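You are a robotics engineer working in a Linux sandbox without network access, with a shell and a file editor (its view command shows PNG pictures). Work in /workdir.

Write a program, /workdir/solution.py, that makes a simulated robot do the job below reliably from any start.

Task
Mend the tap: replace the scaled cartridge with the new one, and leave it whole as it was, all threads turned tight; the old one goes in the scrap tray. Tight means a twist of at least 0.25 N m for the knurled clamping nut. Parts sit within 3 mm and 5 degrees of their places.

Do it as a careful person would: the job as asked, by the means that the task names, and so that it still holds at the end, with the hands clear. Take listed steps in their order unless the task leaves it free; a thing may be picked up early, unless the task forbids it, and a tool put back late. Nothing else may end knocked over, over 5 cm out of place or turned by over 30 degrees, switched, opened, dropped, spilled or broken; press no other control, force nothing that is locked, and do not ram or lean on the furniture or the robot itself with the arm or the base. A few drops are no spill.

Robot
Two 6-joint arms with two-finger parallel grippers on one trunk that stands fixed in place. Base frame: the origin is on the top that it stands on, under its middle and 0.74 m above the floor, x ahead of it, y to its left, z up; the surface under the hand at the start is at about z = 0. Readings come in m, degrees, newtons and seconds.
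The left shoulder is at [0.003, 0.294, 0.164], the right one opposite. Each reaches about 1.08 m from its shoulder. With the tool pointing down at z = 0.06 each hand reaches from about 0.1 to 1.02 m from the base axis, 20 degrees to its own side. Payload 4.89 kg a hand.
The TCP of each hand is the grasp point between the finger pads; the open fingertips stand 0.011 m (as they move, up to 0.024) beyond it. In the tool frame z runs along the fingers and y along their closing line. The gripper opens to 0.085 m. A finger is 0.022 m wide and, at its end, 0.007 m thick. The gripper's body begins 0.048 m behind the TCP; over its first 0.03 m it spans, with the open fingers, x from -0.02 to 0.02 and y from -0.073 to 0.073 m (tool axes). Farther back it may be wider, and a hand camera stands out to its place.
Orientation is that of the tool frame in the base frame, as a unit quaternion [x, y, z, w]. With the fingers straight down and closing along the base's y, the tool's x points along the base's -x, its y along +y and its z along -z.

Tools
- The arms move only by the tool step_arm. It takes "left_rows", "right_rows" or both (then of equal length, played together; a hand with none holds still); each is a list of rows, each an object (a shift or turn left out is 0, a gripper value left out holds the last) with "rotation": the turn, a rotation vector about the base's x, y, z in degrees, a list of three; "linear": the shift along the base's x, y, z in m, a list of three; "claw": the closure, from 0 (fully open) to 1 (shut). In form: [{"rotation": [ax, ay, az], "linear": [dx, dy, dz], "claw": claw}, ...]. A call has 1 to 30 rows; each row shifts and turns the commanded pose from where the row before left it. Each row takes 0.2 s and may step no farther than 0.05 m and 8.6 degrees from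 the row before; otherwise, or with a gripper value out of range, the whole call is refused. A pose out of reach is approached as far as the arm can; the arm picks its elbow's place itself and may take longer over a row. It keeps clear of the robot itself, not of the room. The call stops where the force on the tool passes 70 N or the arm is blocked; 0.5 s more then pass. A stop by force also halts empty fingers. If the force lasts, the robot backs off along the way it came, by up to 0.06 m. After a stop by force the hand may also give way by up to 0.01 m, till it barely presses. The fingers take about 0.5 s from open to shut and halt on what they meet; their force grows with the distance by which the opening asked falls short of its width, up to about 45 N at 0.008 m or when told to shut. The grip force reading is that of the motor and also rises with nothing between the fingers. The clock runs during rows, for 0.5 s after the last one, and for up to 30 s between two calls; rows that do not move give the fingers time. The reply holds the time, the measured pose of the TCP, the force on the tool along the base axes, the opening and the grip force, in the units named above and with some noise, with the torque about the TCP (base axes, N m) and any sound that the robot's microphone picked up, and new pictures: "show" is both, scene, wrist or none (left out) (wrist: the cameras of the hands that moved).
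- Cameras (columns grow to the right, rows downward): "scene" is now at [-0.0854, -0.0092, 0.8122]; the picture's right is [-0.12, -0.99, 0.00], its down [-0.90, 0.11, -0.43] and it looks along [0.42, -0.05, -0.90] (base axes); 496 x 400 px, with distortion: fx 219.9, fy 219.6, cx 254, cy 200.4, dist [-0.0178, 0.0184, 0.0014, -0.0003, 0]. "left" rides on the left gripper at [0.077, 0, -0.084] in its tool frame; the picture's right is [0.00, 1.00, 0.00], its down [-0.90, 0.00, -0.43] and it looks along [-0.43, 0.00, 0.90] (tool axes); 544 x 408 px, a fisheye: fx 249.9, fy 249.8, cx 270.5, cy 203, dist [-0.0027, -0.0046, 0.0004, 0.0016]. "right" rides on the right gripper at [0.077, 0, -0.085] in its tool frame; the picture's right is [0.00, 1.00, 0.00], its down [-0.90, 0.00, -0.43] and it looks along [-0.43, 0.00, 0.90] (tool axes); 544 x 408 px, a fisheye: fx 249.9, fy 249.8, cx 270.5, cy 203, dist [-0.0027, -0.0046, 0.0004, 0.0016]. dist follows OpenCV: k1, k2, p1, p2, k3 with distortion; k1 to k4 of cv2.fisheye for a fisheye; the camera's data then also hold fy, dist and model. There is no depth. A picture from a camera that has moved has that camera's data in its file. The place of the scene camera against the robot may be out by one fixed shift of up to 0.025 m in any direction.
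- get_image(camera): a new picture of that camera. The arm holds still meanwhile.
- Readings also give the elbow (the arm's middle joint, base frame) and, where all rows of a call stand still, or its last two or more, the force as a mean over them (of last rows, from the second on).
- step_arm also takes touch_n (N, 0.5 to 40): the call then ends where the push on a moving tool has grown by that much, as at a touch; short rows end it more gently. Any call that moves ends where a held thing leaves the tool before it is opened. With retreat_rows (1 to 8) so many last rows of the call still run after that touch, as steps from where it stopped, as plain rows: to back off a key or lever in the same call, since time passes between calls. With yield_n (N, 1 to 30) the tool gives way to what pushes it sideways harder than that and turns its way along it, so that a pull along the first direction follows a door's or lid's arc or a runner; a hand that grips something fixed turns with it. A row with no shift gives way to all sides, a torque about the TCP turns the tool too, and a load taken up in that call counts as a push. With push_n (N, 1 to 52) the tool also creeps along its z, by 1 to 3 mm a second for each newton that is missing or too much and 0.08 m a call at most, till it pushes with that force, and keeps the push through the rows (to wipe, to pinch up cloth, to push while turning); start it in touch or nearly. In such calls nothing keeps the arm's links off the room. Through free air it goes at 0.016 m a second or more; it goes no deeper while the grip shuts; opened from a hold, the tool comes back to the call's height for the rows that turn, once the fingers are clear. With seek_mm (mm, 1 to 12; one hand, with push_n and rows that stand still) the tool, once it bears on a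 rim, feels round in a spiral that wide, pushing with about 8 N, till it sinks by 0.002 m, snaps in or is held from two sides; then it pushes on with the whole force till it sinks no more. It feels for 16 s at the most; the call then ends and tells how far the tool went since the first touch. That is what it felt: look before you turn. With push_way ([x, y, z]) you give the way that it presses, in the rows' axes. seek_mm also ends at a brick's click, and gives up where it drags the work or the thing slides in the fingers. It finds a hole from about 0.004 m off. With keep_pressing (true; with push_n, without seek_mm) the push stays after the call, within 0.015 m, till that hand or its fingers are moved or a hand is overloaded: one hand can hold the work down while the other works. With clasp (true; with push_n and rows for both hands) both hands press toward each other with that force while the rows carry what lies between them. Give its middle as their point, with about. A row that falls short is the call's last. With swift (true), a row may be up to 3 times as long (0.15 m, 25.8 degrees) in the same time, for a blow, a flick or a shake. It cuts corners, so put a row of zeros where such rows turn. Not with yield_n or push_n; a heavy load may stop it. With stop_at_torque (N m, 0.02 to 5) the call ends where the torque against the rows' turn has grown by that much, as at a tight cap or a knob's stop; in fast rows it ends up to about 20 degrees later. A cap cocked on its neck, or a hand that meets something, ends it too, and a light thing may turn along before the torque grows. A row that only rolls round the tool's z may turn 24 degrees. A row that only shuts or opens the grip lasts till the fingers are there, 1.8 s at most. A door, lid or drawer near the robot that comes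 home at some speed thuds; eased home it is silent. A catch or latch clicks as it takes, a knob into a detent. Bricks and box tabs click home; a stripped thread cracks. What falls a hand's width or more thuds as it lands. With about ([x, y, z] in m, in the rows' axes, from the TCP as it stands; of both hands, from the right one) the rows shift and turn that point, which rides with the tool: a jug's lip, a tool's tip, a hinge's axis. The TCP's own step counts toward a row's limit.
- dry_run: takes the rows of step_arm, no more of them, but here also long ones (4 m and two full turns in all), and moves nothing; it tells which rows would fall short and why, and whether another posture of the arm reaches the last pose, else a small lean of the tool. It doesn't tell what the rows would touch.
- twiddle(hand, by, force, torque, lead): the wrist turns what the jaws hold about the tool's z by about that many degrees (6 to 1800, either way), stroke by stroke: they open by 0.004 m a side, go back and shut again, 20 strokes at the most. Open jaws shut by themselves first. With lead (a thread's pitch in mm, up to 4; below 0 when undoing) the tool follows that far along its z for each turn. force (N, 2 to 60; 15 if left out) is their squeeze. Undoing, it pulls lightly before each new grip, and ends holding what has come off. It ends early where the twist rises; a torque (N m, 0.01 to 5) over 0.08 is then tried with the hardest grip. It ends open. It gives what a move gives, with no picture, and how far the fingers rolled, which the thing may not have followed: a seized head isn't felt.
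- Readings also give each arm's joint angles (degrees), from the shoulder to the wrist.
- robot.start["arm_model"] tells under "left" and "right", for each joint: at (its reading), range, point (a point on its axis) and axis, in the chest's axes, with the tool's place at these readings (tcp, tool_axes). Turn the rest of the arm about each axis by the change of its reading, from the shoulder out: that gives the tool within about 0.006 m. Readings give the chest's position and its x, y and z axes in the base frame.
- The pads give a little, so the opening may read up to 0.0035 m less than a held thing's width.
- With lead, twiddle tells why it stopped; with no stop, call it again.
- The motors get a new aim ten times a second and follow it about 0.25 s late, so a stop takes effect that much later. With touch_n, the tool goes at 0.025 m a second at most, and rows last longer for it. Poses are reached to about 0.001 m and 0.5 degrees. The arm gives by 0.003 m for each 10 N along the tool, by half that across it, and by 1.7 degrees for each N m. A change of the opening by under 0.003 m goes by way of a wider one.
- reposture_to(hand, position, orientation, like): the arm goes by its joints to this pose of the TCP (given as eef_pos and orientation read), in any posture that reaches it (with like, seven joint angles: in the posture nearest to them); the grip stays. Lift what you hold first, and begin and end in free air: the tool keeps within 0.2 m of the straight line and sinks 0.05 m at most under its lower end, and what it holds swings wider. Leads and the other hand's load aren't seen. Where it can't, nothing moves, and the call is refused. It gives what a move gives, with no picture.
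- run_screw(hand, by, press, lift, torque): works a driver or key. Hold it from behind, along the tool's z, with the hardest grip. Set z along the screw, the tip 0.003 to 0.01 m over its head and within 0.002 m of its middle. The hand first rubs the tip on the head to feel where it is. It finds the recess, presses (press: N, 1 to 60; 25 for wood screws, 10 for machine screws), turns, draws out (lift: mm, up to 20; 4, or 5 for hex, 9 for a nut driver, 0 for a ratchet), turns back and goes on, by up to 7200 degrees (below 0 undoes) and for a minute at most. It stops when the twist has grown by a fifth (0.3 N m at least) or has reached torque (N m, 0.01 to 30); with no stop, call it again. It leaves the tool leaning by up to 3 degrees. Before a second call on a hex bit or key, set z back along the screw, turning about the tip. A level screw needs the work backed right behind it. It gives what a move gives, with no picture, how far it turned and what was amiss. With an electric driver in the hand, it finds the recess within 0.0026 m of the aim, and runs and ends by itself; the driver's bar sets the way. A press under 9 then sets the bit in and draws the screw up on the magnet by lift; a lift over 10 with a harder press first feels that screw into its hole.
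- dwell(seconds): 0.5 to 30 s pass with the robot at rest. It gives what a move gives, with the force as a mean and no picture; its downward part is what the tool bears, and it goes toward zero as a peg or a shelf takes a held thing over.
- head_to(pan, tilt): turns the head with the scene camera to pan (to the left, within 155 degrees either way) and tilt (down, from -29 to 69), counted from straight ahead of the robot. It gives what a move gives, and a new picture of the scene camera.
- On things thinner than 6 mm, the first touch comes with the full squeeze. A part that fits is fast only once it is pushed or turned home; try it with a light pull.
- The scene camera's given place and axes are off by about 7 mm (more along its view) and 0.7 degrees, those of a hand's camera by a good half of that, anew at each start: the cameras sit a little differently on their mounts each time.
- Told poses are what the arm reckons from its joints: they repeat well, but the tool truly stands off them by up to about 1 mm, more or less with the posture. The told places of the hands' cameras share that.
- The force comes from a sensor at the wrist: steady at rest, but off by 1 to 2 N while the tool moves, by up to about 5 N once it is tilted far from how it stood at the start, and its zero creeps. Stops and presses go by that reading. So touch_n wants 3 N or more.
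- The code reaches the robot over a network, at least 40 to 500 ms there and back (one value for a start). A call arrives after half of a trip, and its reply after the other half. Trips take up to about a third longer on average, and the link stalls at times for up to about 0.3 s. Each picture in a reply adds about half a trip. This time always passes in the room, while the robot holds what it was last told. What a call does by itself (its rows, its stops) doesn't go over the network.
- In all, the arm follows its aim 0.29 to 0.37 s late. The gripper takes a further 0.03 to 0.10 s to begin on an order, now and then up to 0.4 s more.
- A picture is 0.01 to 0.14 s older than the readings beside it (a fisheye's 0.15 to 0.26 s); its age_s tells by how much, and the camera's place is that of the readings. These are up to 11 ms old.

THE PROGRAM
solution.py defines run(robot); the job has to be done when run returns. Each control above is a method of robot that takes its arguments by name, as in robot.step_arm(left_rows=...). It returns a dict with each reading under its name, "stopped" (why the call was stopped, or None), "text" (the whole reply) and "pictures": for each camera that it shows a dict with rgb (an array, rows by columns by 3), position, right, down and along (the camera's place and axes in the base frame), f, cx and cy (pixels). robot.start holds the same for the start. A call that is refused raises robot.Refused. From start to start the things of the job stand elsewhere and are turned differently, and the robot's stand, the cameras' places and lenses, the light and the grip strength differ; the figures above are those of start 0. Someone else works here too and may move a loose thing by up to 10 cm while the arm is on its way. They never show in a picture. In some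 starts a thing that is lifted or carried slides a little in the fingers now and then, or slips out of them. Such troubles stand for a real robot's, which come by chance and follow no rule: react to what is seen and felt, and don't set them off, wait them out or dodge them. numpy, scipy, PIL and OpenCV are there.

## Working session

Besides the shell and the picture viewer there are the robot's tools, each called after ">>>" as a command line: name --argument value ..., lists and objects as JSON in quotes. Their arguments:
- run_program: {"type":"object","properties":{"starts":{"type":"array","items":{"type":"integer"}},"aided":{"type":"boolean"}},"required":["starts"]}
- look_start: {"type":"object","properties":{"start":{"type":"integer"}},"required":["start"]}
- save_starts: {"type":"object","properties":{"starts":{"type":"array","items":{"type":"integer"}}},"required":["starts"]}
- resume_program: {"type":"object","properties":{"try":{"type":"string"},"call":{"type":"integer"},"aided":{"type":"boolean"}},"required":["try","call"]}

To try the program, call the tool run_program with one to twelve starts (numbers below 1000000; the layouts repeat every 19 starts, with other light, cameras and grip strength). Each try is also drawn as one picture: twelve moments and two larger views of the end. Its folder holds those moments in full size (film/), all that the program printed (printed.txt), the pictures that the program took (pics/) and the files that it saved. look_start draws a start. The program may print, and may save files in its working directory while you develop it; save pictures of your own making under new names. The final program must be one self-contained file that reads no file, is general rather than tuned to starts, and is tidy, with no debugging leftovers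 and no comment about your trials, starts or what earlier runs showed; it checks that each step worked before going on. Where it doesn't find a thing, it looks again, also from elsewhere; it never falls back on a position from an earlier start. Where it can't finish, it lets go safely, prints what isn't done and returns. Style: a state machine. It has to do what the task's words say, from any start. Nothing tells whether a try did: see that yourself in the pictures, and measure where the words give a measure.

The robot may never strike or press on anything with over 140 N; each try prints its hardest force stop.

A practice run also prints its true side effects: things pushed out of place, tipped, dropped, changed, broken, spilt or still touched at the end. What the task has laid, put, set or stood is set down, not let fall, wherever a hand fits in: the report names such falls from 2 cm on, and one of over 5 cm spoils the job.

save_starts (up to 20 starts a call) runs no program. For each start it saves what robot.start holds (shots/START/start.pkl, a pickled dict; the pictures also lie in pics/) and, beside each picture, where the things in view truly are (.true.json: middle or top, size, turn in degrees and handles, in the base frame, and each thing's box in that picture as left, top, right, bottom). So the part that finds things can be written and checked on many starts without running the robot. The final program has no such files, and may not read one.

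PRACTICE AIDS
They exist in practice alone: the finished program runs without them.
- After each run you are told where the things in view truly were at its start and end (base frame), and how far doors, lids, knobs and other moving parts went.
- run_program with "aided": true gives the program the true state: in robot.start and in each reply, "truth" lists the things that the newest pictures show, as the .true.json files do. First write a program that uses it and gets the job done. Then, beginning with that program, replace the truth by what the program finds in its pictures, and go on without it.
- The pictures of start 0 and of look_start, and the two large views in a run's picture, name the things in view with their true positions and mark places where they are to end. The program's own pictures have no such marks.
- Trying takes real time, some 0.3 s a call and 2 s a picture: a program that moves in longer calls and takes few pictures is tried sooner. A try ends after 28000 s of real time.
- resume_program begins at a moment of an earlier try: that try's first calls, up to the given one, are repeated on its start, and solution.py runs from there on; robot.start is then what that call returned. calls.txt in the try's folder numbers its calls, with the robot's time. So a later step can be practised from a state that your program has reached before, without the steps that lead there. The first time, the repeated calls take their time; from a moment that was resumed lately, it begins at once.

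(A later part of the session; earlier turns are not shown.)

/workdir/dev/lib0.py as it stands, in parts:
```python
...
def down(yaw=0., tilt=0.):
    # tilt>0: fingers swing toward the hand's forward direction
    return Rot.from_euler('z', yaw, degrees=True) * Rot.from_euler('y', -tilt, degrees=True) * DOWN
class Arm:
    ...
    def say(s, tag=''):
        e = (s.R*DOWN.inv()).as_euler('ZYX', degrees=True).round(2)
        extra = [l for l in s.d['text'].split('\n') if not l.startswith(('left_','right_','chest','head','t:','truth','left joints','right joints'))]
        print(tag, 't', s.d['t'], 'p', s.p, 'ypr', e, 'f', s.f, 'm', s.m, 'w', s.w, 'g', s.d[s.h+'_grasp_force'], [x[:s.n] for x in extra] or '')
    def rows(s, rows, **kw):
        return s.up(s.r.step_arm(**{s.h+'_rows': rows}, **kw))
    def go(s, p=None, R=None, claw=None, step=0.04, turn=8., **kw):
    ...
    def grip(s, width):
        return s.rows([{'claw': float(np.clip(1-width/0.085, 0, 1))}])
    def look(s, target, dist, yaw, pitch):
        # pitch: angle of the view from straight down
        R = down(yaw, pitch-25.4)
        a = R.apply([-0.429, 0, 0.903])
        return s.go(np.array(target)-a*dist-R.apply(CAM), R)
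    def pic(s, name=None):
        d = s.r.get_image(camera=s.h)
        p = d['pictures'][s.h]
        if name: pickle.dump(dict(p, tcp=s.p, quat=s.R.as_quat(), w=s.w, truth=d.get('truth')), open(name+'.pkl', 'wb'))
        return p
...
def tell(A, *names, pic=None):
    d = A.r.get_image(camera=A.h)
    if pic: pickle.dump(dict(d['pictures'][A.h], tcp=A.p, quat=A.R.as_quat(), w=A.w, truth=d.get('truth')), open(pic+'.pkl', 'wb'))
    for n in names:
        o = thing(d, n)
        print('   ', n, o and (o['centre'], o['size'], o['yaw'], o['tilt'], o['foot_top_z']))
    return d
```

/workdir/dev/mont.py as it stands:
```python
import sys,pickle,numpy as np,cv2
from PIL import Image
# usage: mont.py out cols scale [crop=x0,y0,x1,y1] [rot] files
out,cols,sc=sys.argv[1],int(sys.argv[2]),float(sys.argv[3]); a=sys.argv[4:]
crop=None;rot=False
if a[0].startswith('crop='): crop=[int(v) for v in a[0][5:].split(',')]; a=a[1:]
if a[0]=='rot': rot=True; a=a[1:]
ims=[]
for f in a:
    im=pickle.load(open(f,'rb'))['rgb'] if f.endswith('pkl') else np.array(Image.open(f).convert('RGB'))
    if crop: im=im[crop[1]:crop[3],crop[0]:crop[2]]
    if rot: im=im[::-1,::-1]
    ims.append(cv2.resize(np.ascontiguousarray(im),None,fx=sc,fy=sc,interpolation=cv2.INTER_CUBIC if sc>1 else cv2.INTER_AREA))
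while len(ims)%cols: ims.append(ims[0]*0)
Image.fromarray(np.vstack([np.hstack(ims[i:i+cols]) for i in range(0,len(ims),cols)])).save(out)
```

View /workdir/v1.png

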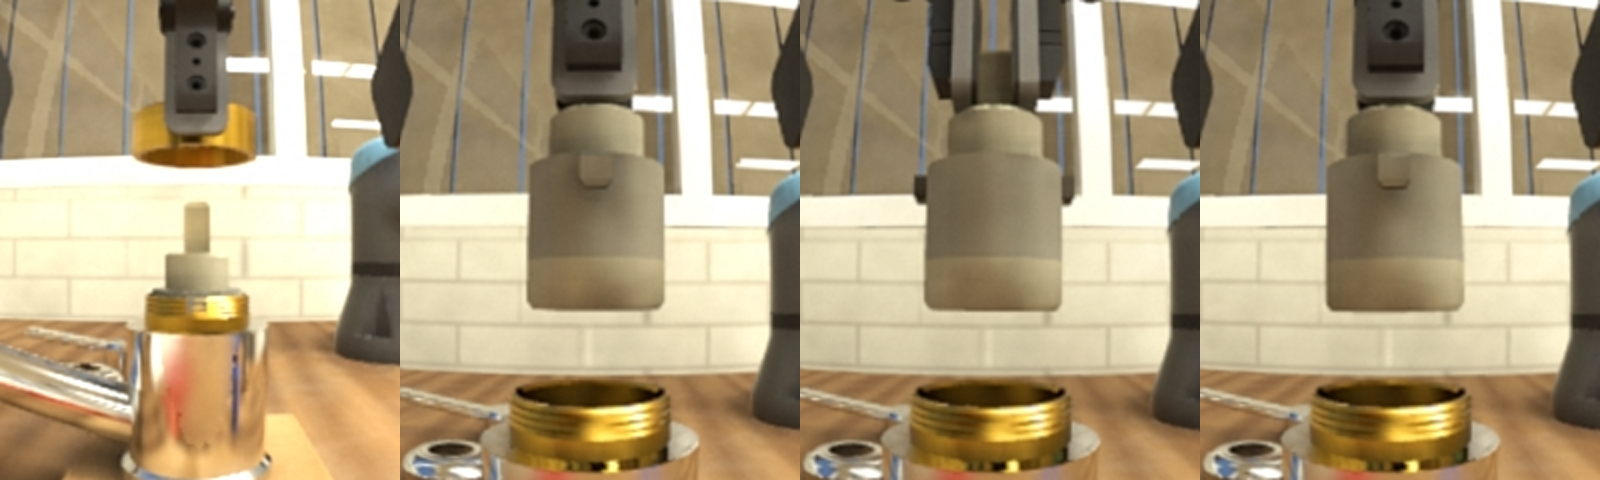

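View /workdir/v2.png

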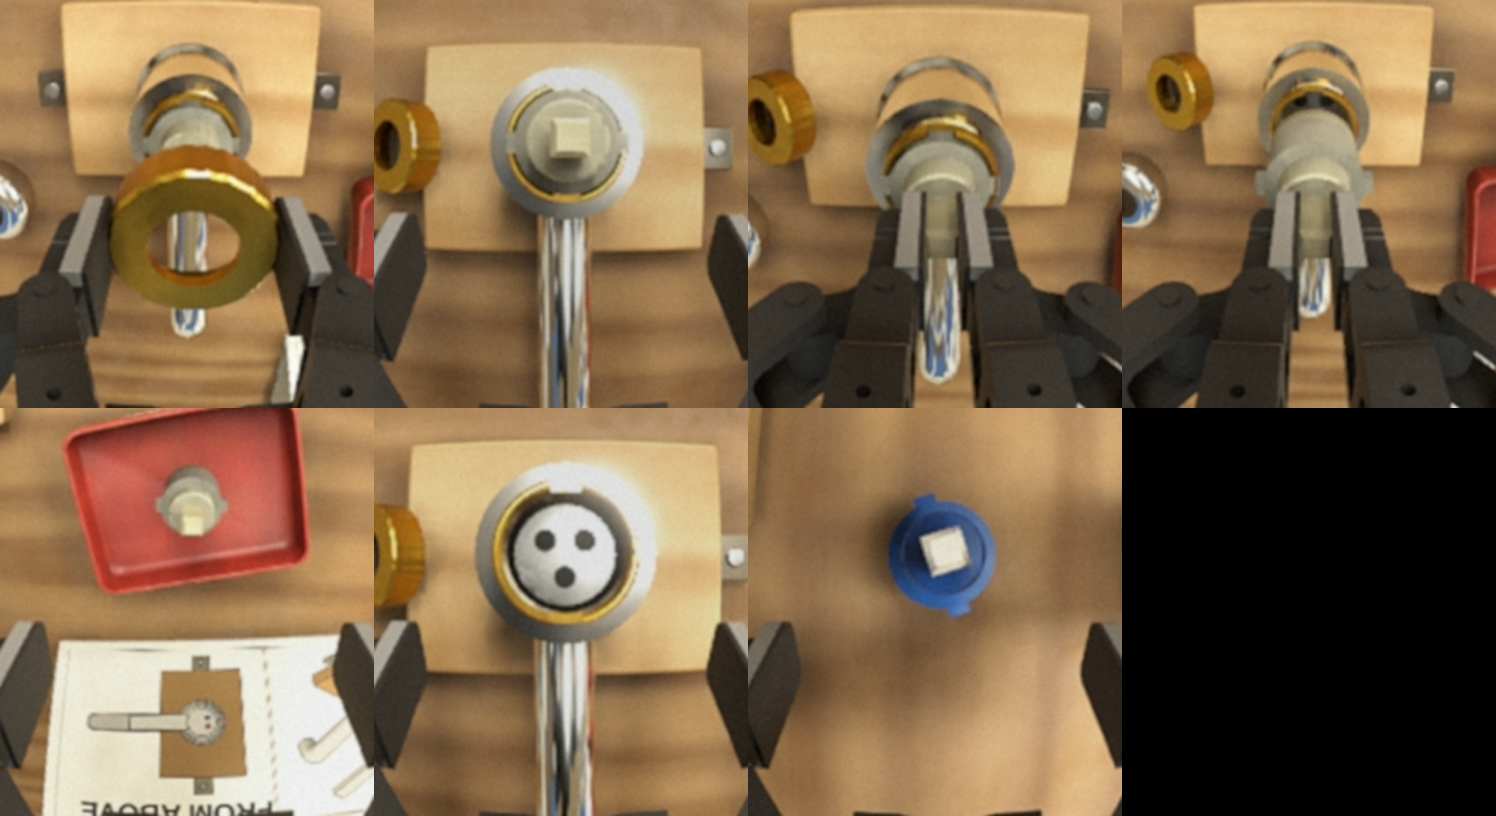

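```bash
cd /workdir
cat > dev/e6.py <<'EOF'
def settle(A,p,R,n=4,say=False):
    for i in range(n):
        e=np.array(p)-A.p; a=(R*A.R.inv()).as_rotvec(degrees=True)
        if say: print('  err',(e*1000).round(1),a.round(2))
        if np.linalg.norm(e[:2])<0.0003 and np.linalg.norm(a)<0.3: break
        A.go(p,R)
def run(robot):
    A = Arm(robot, 'right'); L = Arm(robot, 'left'); A.n=60
    X,Y=0.285,-0.1
    C=np.array([0.151,-0.012])
    A.go([*C,0.10],down(18),claw=0.6); settle(A,[*C,0.10],down(18),6,True)
    A.go([*C,0.075],down(18),step=0.01); A.grip(0); A.say('stem')
    A.go([*C,0.2],down(18)); A.say(); A.go([X,Y+0.1,0.3],down(0)); A.say(); tell(A,'new',pic='a0')
    L.look([X,Y+0.2,0.26],0.14,-90,90); L.look([X,Y+0.1,0.225],0.16,-90,125); L.say('L'); L.pic('s0')
    L.look([X,Y+0.3,0.26],0.14,-90,90)
    for yaw in (90,180,0):
        A.go([X,Y,0.185],down(yaw)); settle(A,[X,Y,0.18],down(yaw),4,True); tell(A,'new',pic=f'b{yaw}')
        A.go([X,Y,0.13],down(yaw),step=0.003,touch_n=6); A.say(f'in{yaw}'); 
        A.rows([{'linear':[0,0,-0.002]}]*2+[{},{}]); A.say('push'); tell(A,'new',pic=f'c{yaw}')
        if yaw==0: break
        A.rows([{'linear':[0,0,0.002]}]*4+[{},{}]); A.say('pull')
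        A.go([X,Y,0.185],step=0.01); A.say('out')
        if yaw==180: A.go(R=down(90))
EOF
cat dev/lib0.py dev/e6.py > solution.py; tail -1 runs/008_start0/calls.txt
```

```text
130 225.2 s step_arm
```

>>> resume_program --try "runs/008_start0" --call 130 --aided true

```text
start 0: the program ran to its end; ended at 307 s after 47 calls; force stops 0; side effects: sr cartridge is still touched; picture: runs/009_start0/film.png
truly, at the start (base frame, m): new cartridge middle [0.151, -0.012, 0.035], turned -72.0 degrees; chrome tap cover middle [0.285, -0.1, 0.094], turned -90.0 degrees; spare tap lever middle [0.322, -0.1, 0.13], turned -90.0 degrees; scrap tray top [0.389, 0.093, 0.004], turned -80.0 degrees; tap leaflet middle [0.6, 0.203, 0.133], turned -88.0 degrees; scrap tray middle [0.389, 0.093, 0.014], turned -80.0 degrees
truly, at the end (base frame, m): new cartridge middle [0.285, -0.1, 0.093], turned -90.0 degrees; knurled clamping nut middle [0.286, -0.226, 0.009], turned -3.0 degrees; chrome tap cover middle [0.365, -0.24, 0.014], turned -90.0 degrees; spare tap lever middle [0.384, -0.35, 0.02], turned -90.0 degrees; scaled cartridge middle [0.39, 0.092, 0.039], turned -90.0 degrees; scrap tray top [0.389, 0.093, 0.004], turned -80.0 degrees; scrap tray middle [0.389, 0.093, 0.014], turned -80.0 degrees; tap leaflet middle [0.6, 0.203, 0.133], turned -88.0 degrees
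-0.28 -0.15] w 0.085 g 0.1 ['left hand out of reach, approached as far as the arm can: row 4 (row 4: joint 6 at its end']
  err [-0.2 -0.6 -5.5] [-0.16  0.    0.16]
  err [-0.2 -0.1 -0.2] [-0.16  0.    0.32]
  err [-0.2  0.  -0.1] [ 0.41  0.08 -0.16]
  err [-0.1 -0.2  0.1] [-0.16  0.   -0.16]
    new ([0.285, -0.1, 0.134], [0.041, 0.035, 0.07], 0.0, 0, [0.099, 0.169])
in90 t 262.6 p [ 0.2854 -0.0998  0.1449] ypr [90.16 -0.16 -0.  ] f [ 0.4 -0.2  1.1] m [0.01 0.09 0.03] w 0.0101 g 45.4 ['stopped in row 14 (right hand): the force on the tool change']
push t 264.4 p [ 0.2854 -0.0997  0.1449] ypr [90.16  0.    0.  ] f [-1.9 -1.4 11.6] m [-0.09  0.15  0.02] w 0.0101 g 45.0 
    new ([0.285, -0.1, 0.1], [0.041, 0.035, 0.07], 0.0, 0, [0.064, 0.135])
pull t 267.2 p [ 0.2853 -0.0997  0.1491] ypr [90.16 -0.16 -0.  ] f [ 0.6  0.1 -0.2] m [-0.01  0.09  0.  ] w 0.0101 g 45.1 
out t 269.0 p [ 0.2849 -0.1003  0.1849] ypr [90.16 -0.16 -0.  ] f [0.5 0.4 0. ] m [-0.07  0.07 -0.01] w 0.0101 g 44.4 
  err [ 0.2  0.5 -4.7] [0.   0.23 0.23]
  err [ 0.1  0.  -0.8] [ 0.    0.23 -0.23]
  err [0.1 0.3 0.6] [-0.   -0.46  0.34]
  err [-0.1 -0.6 -0.5] [ 0.    0.23 -0.23]
    new ([0.285, -0.1, 0.135], [0.041, 0.035, 0.07], 90.0, 0, [0.1, 0.17])
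in180 t 281.7 p [ 0.2852 -0.0999  0.1386] ypr [179.66   0.11  -0.  ] f [0.2 0.1 2. ] m [0.01 0.   0.01] w 0.0101 g 44.9 ['stopped in row 16 (right hand): the force on the tool change']
push t 283.5 p [ 0.2853 -0.0997  0.1386] ypr [179.66   0.     0.11] f [-2.  -1.6 11.7] m [-0.05  0.11  0.  ] w 0.0101 g 45.0 
    new ([0.285, -0.1, 0.093], [0.041, 0.035, 0.07], 90.0, 0, [0.058, 0.128])
pull t 286.5 p [ 0.2853 -0.0999  0.1425] ypr [179.66  -0.46   0.  ] f [ 0.5 -0.1 -0.4] m [0.01 0.05 0.  ] w 0.0101 g 44.6 
out t 288.5 p [ 0.284  -0.1001  0.1848] ypr [179.66  -0.46   0.  ] f [ 0.3 -0.1  0. ] m [0.03 0.04 0.  ] w 0.0101 g 44.8 
  err [ 0.3  0.2 -4.7] [ 0.   -0.34 -0.11]
  err [ 0.4  0.3 -0.2] [0.11 0.23 0.23]
  err [ 0.2 -0.9  0. ] [ 0.11  0.23 -0.23]
  err [-0.6  0.4  0.2] [ 0.   -0.34  0.23]
    new ([0.285, -0.1, 0.132], [0.041, 0.035, 0.07], -90.0, 0, [0.097, 0.167])
in0 t 304.6 p [ 0.2851 -0.1002  0.1419] ypr [ 0.23 -0.23 -0.  ] f [0.1 0.  1.5] m [0.01 0.   0.01] w 0.0101 g 44.7 ['stopped in row 15 (right hand): the force on the tool change']
push t 306.4 p [ 0.2854 -0.1     0.1418] ypr [ 0.34 -0.11 -0.11] f [-1.2 -1.7 12. ] m [-0.02  0.18  0.01] w 0.0101 g 45.1 
    new ([0.285, -0.1, 0.093], [0.041, 0.035, 0.07], -90.0, 0, [0.058, 0.128])
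```

```bash
cd /workdir; R=runs/009_start0; head -24 $R/printed.txt; python3 dev/mont.py v1.png 4 2.0 crop=170,110,370,330 $R/s0.pkl $R/b0.pkl $R/c90.pkl $R/c0.pkl
```

```text
  err [-0.2 -0.4  0.8] [ 0.36 -0.06  0.39]
  err [ 0.3 -0.1  0. ] [-0.23 -0.04 -0.19]
  err [ 0.2 -0.3 -0.2] [ 0.23  0.04 -0.19]
  err [0.4 0.  0.1] [-0.23 -0.04  0.28]
  err [-0.8 -0.3 -0.2] [ 0.24 -0.08 -0.19]
  err [0.6 1.3 0.2] [-0.23 -0.04  0.28]
stem t 238.8 p [ 0.1508 -0.0117  0.0751] ypr [18.19  0.1   0.13] f [0.2 0.3 1.4] m [-0.09  0.    0.02] w 0.0101 g 44.6 
 t 240.6 p [ 0.15   -0.0126  0.1993] ypr [17.72  0.02 -0.11] f [-0.1  0.   0.4] m [ 0.01 -0.03  0.  ] w 0.0101 g 44.8 
 t 242.6 p [0.2855 0.0001 0.2996] ypr [ 0.34 -0.11  0.11] f [-0.4  0.1 -0.2] m [-0.03 -0.06  0.  ] w 0.0101 g 45.1 
    new ([0.286, 0.0, 0.254], [0.041, 0.035, 0.07], -90.0, 0, [0.219, 0.289])
L t 248.9 p [0.2853 0.0788 0.2418] ypr [-110.5   -89.02   20.61] f [0.8 1.1 1. ] m [ 0.12 -0.28 -0.15] w 0.085 g 0.1 ['left hand out of reach, approached as far as the arm can: row 4 (row 4: joint 6 at its end']
  err [-0.2 -0.6 -5.5] [-0.16  0.    0.16]
  err [-0.2 -0.1 -0.2] [-0.16  0.    0.32]
  err [-0.2  0.  -0.1] [ 0.41  0.08 -0.16]
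  err [-0.1 -0.2  0.1] [-0.16  0.   -0.16]
    new ([0.285, -0.1, 0.134], [0.041, 0.035, 0.07], 0.0, 0, [0.099, 0.169])
in90 t 262.6 p [ 0.2854 -0.0998  0.1449] ypr [90.16 -0.16 -0.  ] f [ 0.4 -0.2  1.1] m [0.01 0.09 0.03] w 0.0101 g 45.4 ['stopped in row 14 (right hand): the force on the tool change']
push t 264.4 p [ 0.2854 -0.0997  0.1449] ypr [90.16  0.    0.  ] f [-1.9 -1.4 11.6] m [-0.09  0.15  0.02] w 0.0101 g 45.0 
    new ([0.285, -0.1, 0.1], [0.041, 0.035, 0.07], 0.0, 0, [0.064, 0.135])
pull t 267.2 p [ 0.2853 -0.0997  0.1491] ypr [90.16 -0.16 -0.  ] f [ 0.6  0.1 -0.2] m [-0.01  0.09  0.  ] w 0.0101 g 45.1 
out t 269.0 p [ 0.2849 -0.1003  0.1849] ypr [90.16 -0.16 -0.  ] f [0.5 0.4 0. ] m [-0.07  0.07 -0.01] w 0.0101 g 44.4 
  err [ 0.2  0.5 -4.7] [0.   0.23 0.23]
  err [ 0.1  0.  -0.8] [ 0.    0.23 -0.23]
  err [0.1 0.3 0.6] [-0.   -0.46  0.34]
```

View /workdir/v1.png

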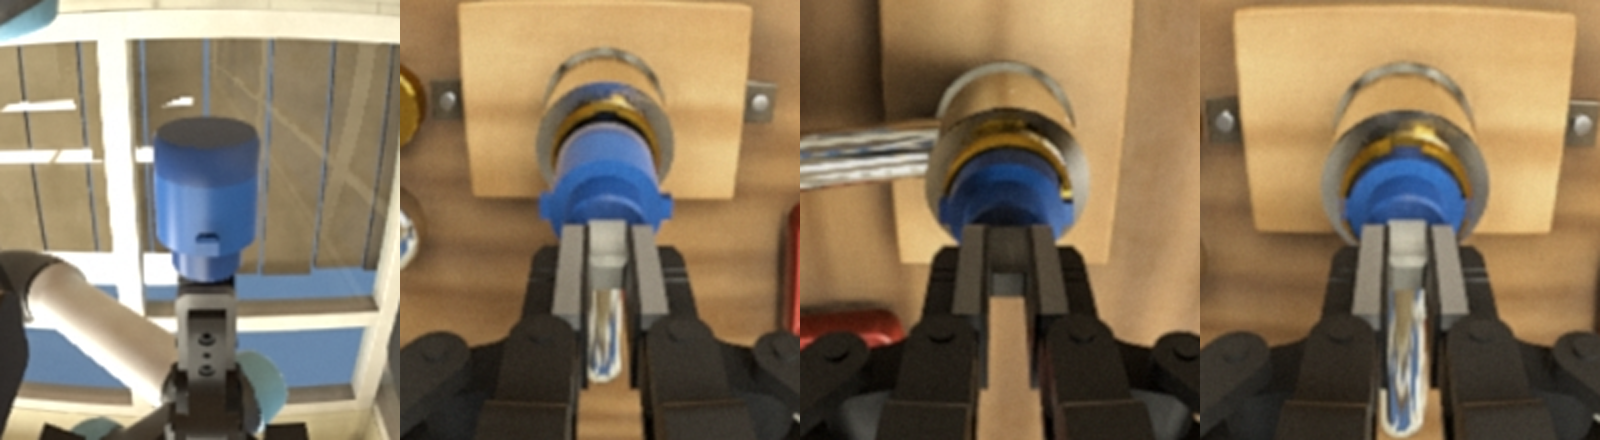

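```bash
cd /workdir
cat > dev/e7.py <<'EOF'
def run(robot):
    A = Arm(robot, 'right'); L = Arm(robot, 'left'); A.n=60
    X,Y=0.285,-0.1
    A.rows([{'linear':[0,0,0.003]}]); A.grip(0.04); A.go([X,Y,0.17],claw=0.2)
    N=[0.286,-0.226]
    A.go([*N,0.17],down(0)); A.go([*N,0.06],down(0)); tell(A,'nut',pic='a0'); A.go([*N,0.0235],down(0),step=0.01,touch_n=5); A.say(); A.grip(0); A.say('nut')
    A.go([*N,0.165],down(0)); A.say(); A.go([X,Y,0.165],down(0)); A.say(); A.rows([{'rotation':[0,0,22.5]}]*8); A.go([X,Y,0.16],down(180)); A.say(); tell(A,'nut',pic='a1')
    if A.w<0.04: return
    A.go([X,Y,0.10],down(180),step=0.003,touch_n=5); A.say('on'); tell(A,'nut',pic='a2')
    A.rows([{'linear':[0,0,-0.0015]},{},{}]); A.say('push')
    for i in range(7):
        for k in range(3):
            d=A.rows([{'rotation':[0,0,-15],'linear':[0,0,-0.0015/24]}]*6,stop_at_torque=0.2); A.say(f' turn {i*270+k*90+90}')
            if d['stopped']: break
        tell(A,'nut')
        if d['stopped']: break
        A.grip(0.064); A.rows([{'rotation':[0,0,22.5]}]*12); A.grip(0)
    print(d['stopped'])
    for k in range(8):
        A.rows([{'rotation':[0,0,-1.5]},{},{}]); A.say('tight')
        if abs(A.m[2])>0.55: break
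    tell(A,'nut')
EOF
cat dev/lib0.py dev/e7.py > solution.py; tail -1 runs/009_start0/calls.txt
```

```text
177 306.9 s get_image
```

>>> resume_program --try "runs/009_start0" --call 177 --aided true

```text
start 0: the program ran to its end; ended at 404 s after 53 calls; force stops 0; side effects: sr tap nut is still touched; picture: runs/010_start0/film.png
truly, at the start (base frame, m): new cartridge middle [0.151, -0.012, 0.035], turned -72.0 degrees; chrome tap cover middle [0.285, -0.1, 0.094], turned -90.0 degrees; spare tap lever middle [0.322, -0.1, 0.13], turned -90.0 degrees; scrap tray top [0.389, 0.093, 0.004], turned -80.0 degrees; tap leaflet middle [0.6, 0.203, 0.133], turned -88.0 degrees; scrap tray middle [0.389, 0.093, 0.014], turned -80.0 degrees
truly, at the end (base frame, m): new cartridge middle [0.285, -0.1, 0.093], turned -90.0 degrees; knurled clamping nut middle [0.285, -0.1, 0.09], turned 159.0 degrees; chrome tap cover middle [0.365, -0.24, 0.014], turned -90.0 degrees; spare tap lever middle [0.384, -0.35, 0.02], turned -90.0 degrees; scaled cartridge middle [0.39, 0.092, 0.039], turned -90.0 degrees; scrap tray top [0.389, 0.093, 0.004], turned -80.0 degrees; scrap tray middle [0.389, 0.093, 0.014], turned -80.0 degrees; tap leaflet middle [0.6, 0.203, 0.133], turned -88.0 degrees
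] f [ 0.5 -0.1  1. ] m [0.01 0.09 0.01] w 0.0488 g 44.1 
 turn 450 t 354.7 p [ 0.2847 -0.1     0.1091] ypr [0.34 0.23 0.12] f [0.3 0.5 0.8] m [-0.07  0.08  0.  ] w 0.0488 g 44.4 
 turn 540 t 356.8 p [ 0.2849 -0.1     0.1089] ypr [-89.59   0.24   0.08] f [ 0.7 -0.1  0.7] m [0.03 0.05 0.  ] w 0.0488 g 44.4 
    nut ([0.285, -0.1, 0.093], [0.049, 0.049, 0.017], 0.0, 0, [0.084, 0.101])
 turn 630 t 366.4 p [ 0.285  -0.1003  0.1082] ypr [90.16  0.16  0.16] f [1.2 1.4 0.8] m [-0.01 -0.63 -0.03] w 0.0488 g 44.7 
 turn 720 t 368.5 p [ 0.2849 -0.1002  0.1078] ypr [0.11 0.23 0.  ] f [-1.9 -2.5  5. ] m [ 0.21  0.17 -0.03] w 0.0484 g 44.6 
 turn 810 t 370.7 p [ 0.2847 -0.1     0.107 ] ypr [-89.84   0.24  -0.08] f [3.9 1.6 0.8] m [0.09 0.26 0.01] w 0.0484 g 43.9 
    nut ([0.285, -0.1, 0.092], [0.049, 0.049, 0.017], 90.0, 0, [0.083, 0.1])
 turn 900 t 380.3 p [ 0.2847 -0.1003  0.1063] ypr [89.84  0.08  0.24] f [2.9 1.4 0.7] m [ 0.13 -0.05 -0.03] w 0.0484 g 44.7 
 turn 990 t 382.5 p [ 0.2845 -0.1001  0.1058] ypr [0.   0.11 0.  ] f [-1.1 -1.6  3.1] m [0.3  0.1  0.03] w 0.0484 g 44.8 
 turn 1080 t 384.6 p [ 0.2851 -0.1     0.1052] ypr [-89.92   0.08  -0.08] f [3.4 1.  0.8] m [0.01 0.71 0.09] w 0.0484 g 44.5 
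    nut ([0.285, -0.1, 0.091], [0.049, 0.049, 0.017], -180.0, 0, [0.082, 0.099])
 turn 1170 t 393.5 p [ 0.2853 -0.1002  0.1047] ypr [164.02   0.36   0.07] f [0.7 1.  1.3] m [-0.53  0.26 -0.46] w 0.0484 g 44.5 ['stopped in row 3 (right hand): the torque grew by the amount']
    nut ([0.285, -0.1, 0.09], [0.049, 0.049, 0.017], 164.0, 0, [0.082, 0.099])
stopped in row 3 (right hand): the torque grew by the amount asked; the commanded pose is now the measured one
tight t 395.7 p [ 0.285  -0.1002  0.1046] ypr [164.02   0.24   0.08] f [0.5 1.2 1.3] m [-0.64  0.22  0.1 ] w 0.0484 g 44.8 
tight t 397.3 p [ 0.285  -0.1002  0.1045] ypr [162.62   0.26   0.19] f [1.7 2.  1.1] m [-0.69  0.24  0.3 ] w 0.0488 g 45.0 
tight t 398.9 p [ 0.285  -0.1002  0.1044] ypr [161.13   0.24   0.08] f [1.5 2.  1. ] m [-0.79  0.34  0.33] w 0.0488 g 44.7 
tight t 400.4 p [ 0.285  -0.1002  0.1044] ypr [159.83   0.25   0.07] f [-2.3 -2.7  3.7] m [ 0.35 -0.14  0.35] w 0.0488 g 44.3 
tight t 402.1 p [ 0.285  -0.1002  0.1044] ypr [158.44   0.25   0.07] f [2.4 2.2 0.8] m [-0.68  0.4   0.51] w 0.0488 g 44.6 
tight t 403.7 p [ 0.285  -0.1002  0.1044] ypr [157.16   0.36   0.04] f [3.3 2.2 0.7] m [-0.32  0.19  0.77] w 0.0488 g 45.2 
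    nut ([0.285, -0.1, 0.09], [0.049, 0.049, 0.017], 159.0, 0, [0.082, 0.099])
```

```bash
cd /workdir; R=runs/010_start0; head -20 $R/printed.txt
```

```text
    nut ([0.286, -0.226, 0.009], [0.049, 0.049, 0.017], -3.0, 0, [0.0, 0.017])
 t 318.2 p [ 0.286  -0.2255  0.0238] ypr [0. 0. 0.] f [0.3 0.1 0.7] m [-0.01  0.04  0.01] w 0.0679 g 0.2 
nut t 320.5 p [ 0.2864 -0.2247  0.0273] ypr [-0.11  0.    0.23] f [-1.1  2.9  9.3] m [ 0.16  0.09 -0.03] w 0.0488 g 44.7 
 t 322.2 p [ 0.2861 -0.2266  0.1615] ypr [-0.11 -0.23 -0.11] f [ 0.2 -0.4 -1.1] m [0.05 0.02 0.  ] w 0.0488 g 44.5 
 t 324.1 p [ 0.2848 -0.0999  0.1648] ypr [-0.11  0.11 -0.11] f [ 0.7 -0.4 -0.6] m [0.08 0.07 0.01] w 0.0488 g 44.3 
 t 327.9 p [ 0.2848 -0.0999  0.1601] ypr [-179.77   -0.23    0.23] f [-0.1  0.2 -0.2] m [-0.03 -0.02  0.01] w 0.0488 g 44.4 
    nut ([0.286, -0.1, 0.141], [0.049, 0.049, 0.017], 178.0, 0, [0.132, 0.15])
on t 333.1 p [ 0.2843 -0.1001  0.1136] ypr [-179.77    0.23    0.34] f [0.1 0.1 1.4] m [0.04 0.07 0.01] w 0.0488 g 43.7 ['stopped in row 18 (right hand): the force on the tool change']
    nut ([0.285, -0.1, 0.095], [0.049, 0.049, 0.017], 179.0, 0, [0.086, 0.104])
push t 335.4 p [ 0.2843 -0.1001  0.1136] ypr [-179.77    0.23    0.34] f [-3.8  0.1  4.4] m [0.01 0.07 0.01] w 0.0488 g 43.7 
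 turn 90 t 337.6 p [ 0.2849 -0.0994  0.1132] ypr [90.41  0.32  0.33] f [ 0.2 -0.4  3.5] m [-0.06  0.06  0.06] w 0.0488 g 44.0 
 turn 180 t 339.7 p [ 0.2856 -0.1003  0.1127] ypr [0.12 0.23 0.34] f [ 0.1 -1.7  6.7] m [-0.03  0.09  0.06] w 0.0488 g 43.8 
 turn 270 t 341.9 p [ 0.2849 -0.1006  0.1123] ypr [-89.68   0.16   0.32] f [-1.6 -5.8  7.2] m [0.03 0.13 0.06] w 0.0488 g 44.3 
    nut ([0.285, -0.1, 0.094], [0.049, 0.049, 0.017], -91.0, 0, [0.085, 0.102])
 turn 360 t 352.5 p [ 0.2849 -0.1002  0.1095] ypr [90.16  0.24  0.08] f [ 0.5 -0.1  1. ] m [0.01 0.09 0.01] w 0.0488 g 44.1 
 turn 450 t 354.7 p [ 0.2847 -0.1     0.1091] ypr [0.34 0.23 0.12] f [0.3 0.5 0.8] m [-0.07  0.08  0.  ] w 0.0488 g 44.4 
 turn 540 t 356.8 p [ 0.2849 -0.1     0.1089] ypr [-89.59   0.24   0.08] f [ 0.7 -0.1  0.7] m [0.03 0.05 0.  ] w 0.0488 g 44.4 
    nut ([0.285, -0.1, 0.093], [0.049, 0.049, 0.017], 0.0, 0, [0.084, 0.101])
 turn 630 t 366.4 p [ 0.285  -0.1003  0.1082] ypr [90.16  0.16  0.16] f [1.2 1.4 0.8] m [-0.01 -0.63 -0.03] w 0.0488 g 44.7 
 turn 720 t 368.5 p [ 0.2849 -0.1002  0.1078] ypr [0.11 0.23 0.  ] f [-1.9 -2.5  5. ] m [ 0.21  0.17 -0.03] w 0.0484 g 44.6 
```

```bash
cd /workdir
cat > dev/e8.py <<'EOF'
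def shut(A,w):
    ws=np.linspace(A.w,w-0.009,7)[1:]
    A.rows([{'claw':float(1-x/0.085)} for x in ws])
def run(robot):
    A = Arm(robot, 'right'); L = Arm(robot, 'left'); A.n=40
    X,Y=0.285,-0.1
    A.grip(0.07); A.go([X,Y,0.17]); A.go(R=down(0)); tell(A,'nut')
    N=[0.365,-0.24]
    A.go([*N,0.17],down(0)); A.go([*N,0.06],down(0)); tell(A,'cover',pic='a0'); A.go([*N,0.022],down(0),step=0.01); A.say(); shut(A,0.0566); A.say('cover')
    A.go([*N,0.165],down(0)); A.go([X,Y,0.165],down(0)); A.go([X+0.0015,Y,0.16],down(0)); A.say(); tell(A,'cover',pic='a1')
    if A.w<0.04: return
    A.go([X+0.0015,Y,0.095],down(0),step=0.003,touch_n=4); A.say('on'); tell(A,'cover',pic='a2')
    for i in range(4):
        A.rows([{'linear':[0,0,-0.0015]},{},{}]); A.say('push')
    tell(A,'cover')
    A.rows([{'linear':[0,0,0.003]},{},{}]); A.say('ease')
    A.grip(0.075); A.go([X,Y,0.19],claw=0.55)
    N=[0.385,-0.35]
    A.go([*N,0.19],down(0)); A.go([*N,0.08],down(0)); tell(A,'lever',pic='a3'); A.go([*N,0.03],down(0),step=0.01); A.say(); shut(A,0.0195); A.say('lever')
    A.go([*N,0.17],down(0)); A.go([X+0.038,Y,0.17],down(0)); A.go([X+0.038,Y,0.168],down(0)); A.say(); tell(A,'lever',pic='a4')
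    if A.w<0.01: return
    A.go([X+0.038,Y,0.13],down(0),step=0.003,touch_n=4); A.say('on'); tell(A,'lever',pic='a5')
    for i in range(4):
        A.rows([{'linear':[0,0,-0.0015]},{},{}]); A.say('push')
    tell(A,'lever')
    for i in range(12):
        A.rows([{'linear':[0,0,0.001]},{},{}]); A.say('pull')
EOF
cat dev/lib0.py dev/e8.py > solution.py; tail -1 runs/010_start0/calls.txt
```

```text
230 404.1 s get_image
```

>>> resume_program --try "runs/010_start0" --call 230 --aided true

```text
start 0: the program ran to its end; ended at 458 s after 52 calls; force stops 0; side effects: none; picture: runs/011_start0/film.png
truly, at the start (base frame, m): new cartridge middle [0.151, -0.012, 0.035], turned -72.0 degrees; chrome tap cover middle [0.285, -0.1, 0.094], turned -90.0 degrees; spare tap lever middle [0.322, -0.1, 0.13], turned -90.0 degrees; scrap tray top [0.389, 0.093, 0.004], turned -80.0 degrees; tap leaflet middle [0.6, 0.203, 0.133], turned -88.0 degrees; scrap tray middle [0.389, 0.093, 0.014], turned -80.0 degrees
truly, at the end (base frame, m): new cartridge middle [0.285, -0.1, 0.093], turned -93.0 degrees; knurled clamping nut middle [0.285, -0.1, 0.095], turned -99.0 degrees; chrome tap cover middle [0.365, -0.24, 0.014], turned -90.0 degrees; spare tap lever middle [0.384, -0.35, 0.02], turned -90.0 degrees; scaled cartridge middle [0.39, 0.092, 0.039], turned -90.0 degrees; scrap tray top [0.389, 0.093, 0.004], turned -80.0 degrees; scrap tray middle [0.389, 0.093, 0.014], turned -80.0 degrees; tap leaflet middle [0.6, 0.203, 0.133], turned -88.0 degrees
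.2 -0.2  0.8] m [ 0.04 -0.04  0.01] w 0.0105 g 0.0 ['right hand out of reach, approached as f']
    lever ([0.384, -0.35, 0.02], [0.046, 0.12, 0.04], -90.0, 0, [0.0, 0.04])
on t 430.6 p [ 0.2811 -0.0953  0.1886] ypr [-146.75    0.17    3.04] f [ 0.3 -0.4  0.8] m [0.08 0.04 0.02] w 0.0105 g 0.1 ['right hand out of reach, approached as f']
    lever ([0.384, -0.35, 0.02], [0.046, 0.12, 0.04], -90.0, 0, [0.0, 0.04])
push t 432.8 p [ 0.2812 -0.0954  0.1874] ypr [-146.75    0.17    3.04] f [ 0.1 -0.1  1.2] m [0.03 0.01 0.02] w 0.0105 g 0.2 
push t 434.4 p [ 0.2812 -0.0953  0.1853] ypr [-146.75    0.17    3.04] f [0.4 0.  1. ] m [0.03 0.05 0.02] w 0.0105 g 0.1 
push t 436.0 p [ 0.2813 -0.0952  0.1838] ypr [-146.75    0.17    3.04] f [0.4 0.2 0.5] m [-0.01  0.05  0.01] w 0.0105 g 0.0 
push t 437.6 p [ 0.281  -0.0954  0.1826] ypr [-146.75    0.17    3.04] f [0.7 0.4 0.9] m [-0.04  0.1   0.02] w 0.0105 g 0.1 
    lever ([0.384, -0.35, 0.02], [0.046, 0.12, 0.04], -90.0, 0, [0.0, 0.04])
pull t 439.8 p [ 0.2812 -0.0954  0.184 ] ypr [-146.75    0.17    3.04] f [0.3 0.5 1. ] m [-0.06  0.04  0.01] w 0.0105 g 0.1 
pull t 441.4 p [ 0.2811 -0.0952  0.1848] ypr [-146.75    0.17    3.04] f [0.2 0.4 0.8] m [-0.04  0.04  0.01] w 0.0105 g 0.1 
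pull t 443.0 p [ 0.2813 -0.0953  0.1855] ypr [-146.75    0.17    3.04] f [0.5 0.1 0.9] m [0.01 0.07 0.  ] w 0.0105 g 0.1 
pull t 444.6 p [ 0.2809 -0.0953  0.1865] ypr [-146.75    0.17    3.04] f [0.1 0.7 0.9] m [-0.08  0.01 -0.01] w 0.0105 g 0.1 
pull t 446.1 p [ 0.2812 -0.0954  0.1876] ypr [-146.75    0.17    3.04] f [ 0.1 -0.2  0.7] m [0.03 0.   0.  ] w 0.0105 g 0.0 
pull t 447.7 p [ 0.281  -0.0952  0.1887] ypr [-146.75    0.17    3.04] f [0.6 0.4 0.5] m [-0.06  0.07 -0.01] w 0.0105 g 0.1 
pull t 449.3 p [ 0.281  -0.0953  0.1895] ypr [-146.75    0.17    3.04] f [0.  0.2 0.7] m [-0.02 -0.01 -0.01] w 0.0105 g 0.0 
pull t 450.9 p [ 0.2809 -0.0954  0.1909] ypr [-146.75    0.17    3.04] f [-0.1 -0.6  0.8] m [ 0.1  -0.01 -0.01] w 0.0105 g 0.1 
pull t 452.6 p [ 0.2812 -0.0954  0.1916] ypr [-146.75    0.17    3.04] f [ 0.  -0.6  0.7] m [ 0.11 -0.01  0.  ] w 0.0105 g 0.0 
pull t 454.2 p [ 0.2812 -0.0953  0.1925] ypr [-146.75    0.17    3.04] f [-0.2  0.2  0.4] m [-0.03 -0.04 -0.01] w 0.0105 g 0.0 
pull t 455.8 p [ 0.2809 -0.0952  0.1933] ypr [-146.75    0.17    3.04] f [ 0.4 -0.1  0.9] m [ 0.01  0.04 -0.01] w 0.0105 g 0.3 
pull t 457.3 p [ 0.2811 -0.0954  0.1944] ypr [-146.75    0.17    3.04] f [0.  0.7 0.9] m [-0.1  -0.01  0.  ] w 0.0105 g 0.0
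```

```bash
cd /workdir; R=runs/011_start0; head -24 $R/printed.txt | sed 's/ypr \[[^]]*\]//'
```

```text
    nut ([0.285, -0.1, 0.095], [0.049, 0.049, 0.017], -99.0, 0, [0.086, 0.104])
    cover ([0.365, -0.24, 0.014], [0.056, 0.056, 0.028], -90.0, 0, [0.0, 0.029])
 t 397.8 p [ 0.2828 -0.0977  0.1692]  f [0.6 0.3 1.2] m [-0.02  0.08  0.01] w 0.0698 g 0.1 ['right hand out of reach, approached as f']
cover t 400.0 p [ 0.2828 -0.0978  0.1691]  f [0.3 0.9 1.2] m [-0.11  0.03  0.  ] w 0.0472 g 0.0 
 t 403.6 p [ 0.282  -0.0953  0.1691]  f [0.7 0.4 0.3] m [-0.05  0.1   0.01] w 0.0472 g 0.1 ['right hand out of reach, approached as f']
    cover ([0.365, -0.24, 0.014], [0.056, 0.056, 0.028], -90.0, 0, [0.0, 0.029])
on t 405.4 p [ 0.281  -0.0953  0.1688]  f [0.9 0.2 0.3] m [-0.01  0.12  0.01] w 0.0472 g 0.0 ['right hand out of reach, approached as f']
    cover ([0.365, -0.24, 0.014], [0.056, 0.056, 0.028], -90.0, 0, [0.0, 0.029])
push t 407.5 p [ 0.2809 -0.0952  0.1679]  f [0.4 0.5 0.8] m [-0.06  0.06  0.01] w 0.0472 g 0.0 
push t 409.1 p [ 0.2811 -0.0952  0.1658]  f [0.3 0.6 0.6] m [-0.07  0.03  0.01] w 0.0472 g 0.0 
push t 410.6 p [ 0.281  -0.0952  0.1646]  f [-0.3  0.5  0.9] m [-0.06 -0.05  0.01] w 0.0472 g 0.0 
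push t 412.2 p [ 0.281  -0.095   0.1632]  f [0.1 0.6 0.4] m [-0.07  0.    0.02] w 0.0472 g 0.1 
    cover ([0.365, -0.24, 0.014], [0.056, 0.056, 0.028], -90.0, 0, [0.0, 0.029])
ease t 414.5 p [ 0.281  -0.0953  0.1664]  f [0.2 1.1 0.4] m [-0.15  0.02  0.01] w 0.0472 g 0.0 
    lever ([0.384, -0.35, 0.02], [0.046, 0.12, 0.04], -90.0, 0, [0.0, 0.04])
 t 422.8 p [ 0.283  -0.0978  0.1888]  f [0.5 0.8 0.7] m [-0.1   0.07  0.01] w 0.0382 g 0.1 ['right hand out of reach, approached as f']
lever t 425.2 p [ 0.2831 -0.0978  0.1887]  f [0.6 0.8 0.9] m [-0.1   0.09  0.01] w 0.0105 g 0.0 
 t 428.8 p [ 0.2811 -0.0953  0.1886]  f [-0.2 -0.2  0.8] m [ 0.04 -0.04  0.01] w 0.0105 g 0.0 ['right hand out of reach, approached as f']
    lever ([0.384, -0.35, 0.02], [0.046, 0.12, 0.04], -90.0, 0, [0.0, 0.04])
on t 430.6 p [ 0.2811 -0.0953  0.1886]  f [ 0.3 -0.4  0.8] m [0.08 0.04 0.02] w 0.0105 g 0.1 ['right hand out of reach, approached as f']
    lever ([0.384, -0.35, 0.02], [0.046, 0.12, 0.04], -90.0, 0, [0.0, 0.04])
push t 432.8 p [ 0.2812 -0.0954  0.1874]  f [ 0.1 -0.1  1.2] m [0.03 0.01 0.02] w 0.0105 g 0.2 
push t 434.4 p [ 0.2812 -0.0953  0.1853]  f [0.4 0.  1. ] m [0.03 0.05 0.02] w 0.0105 g 0.1 
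push t 436.0 p [ 0.2813 -0.0952  0.1838]  f [0.4 0.2 0.5] m [-0.01  0.05  0.01] w 0.0105 g 0.0 
```

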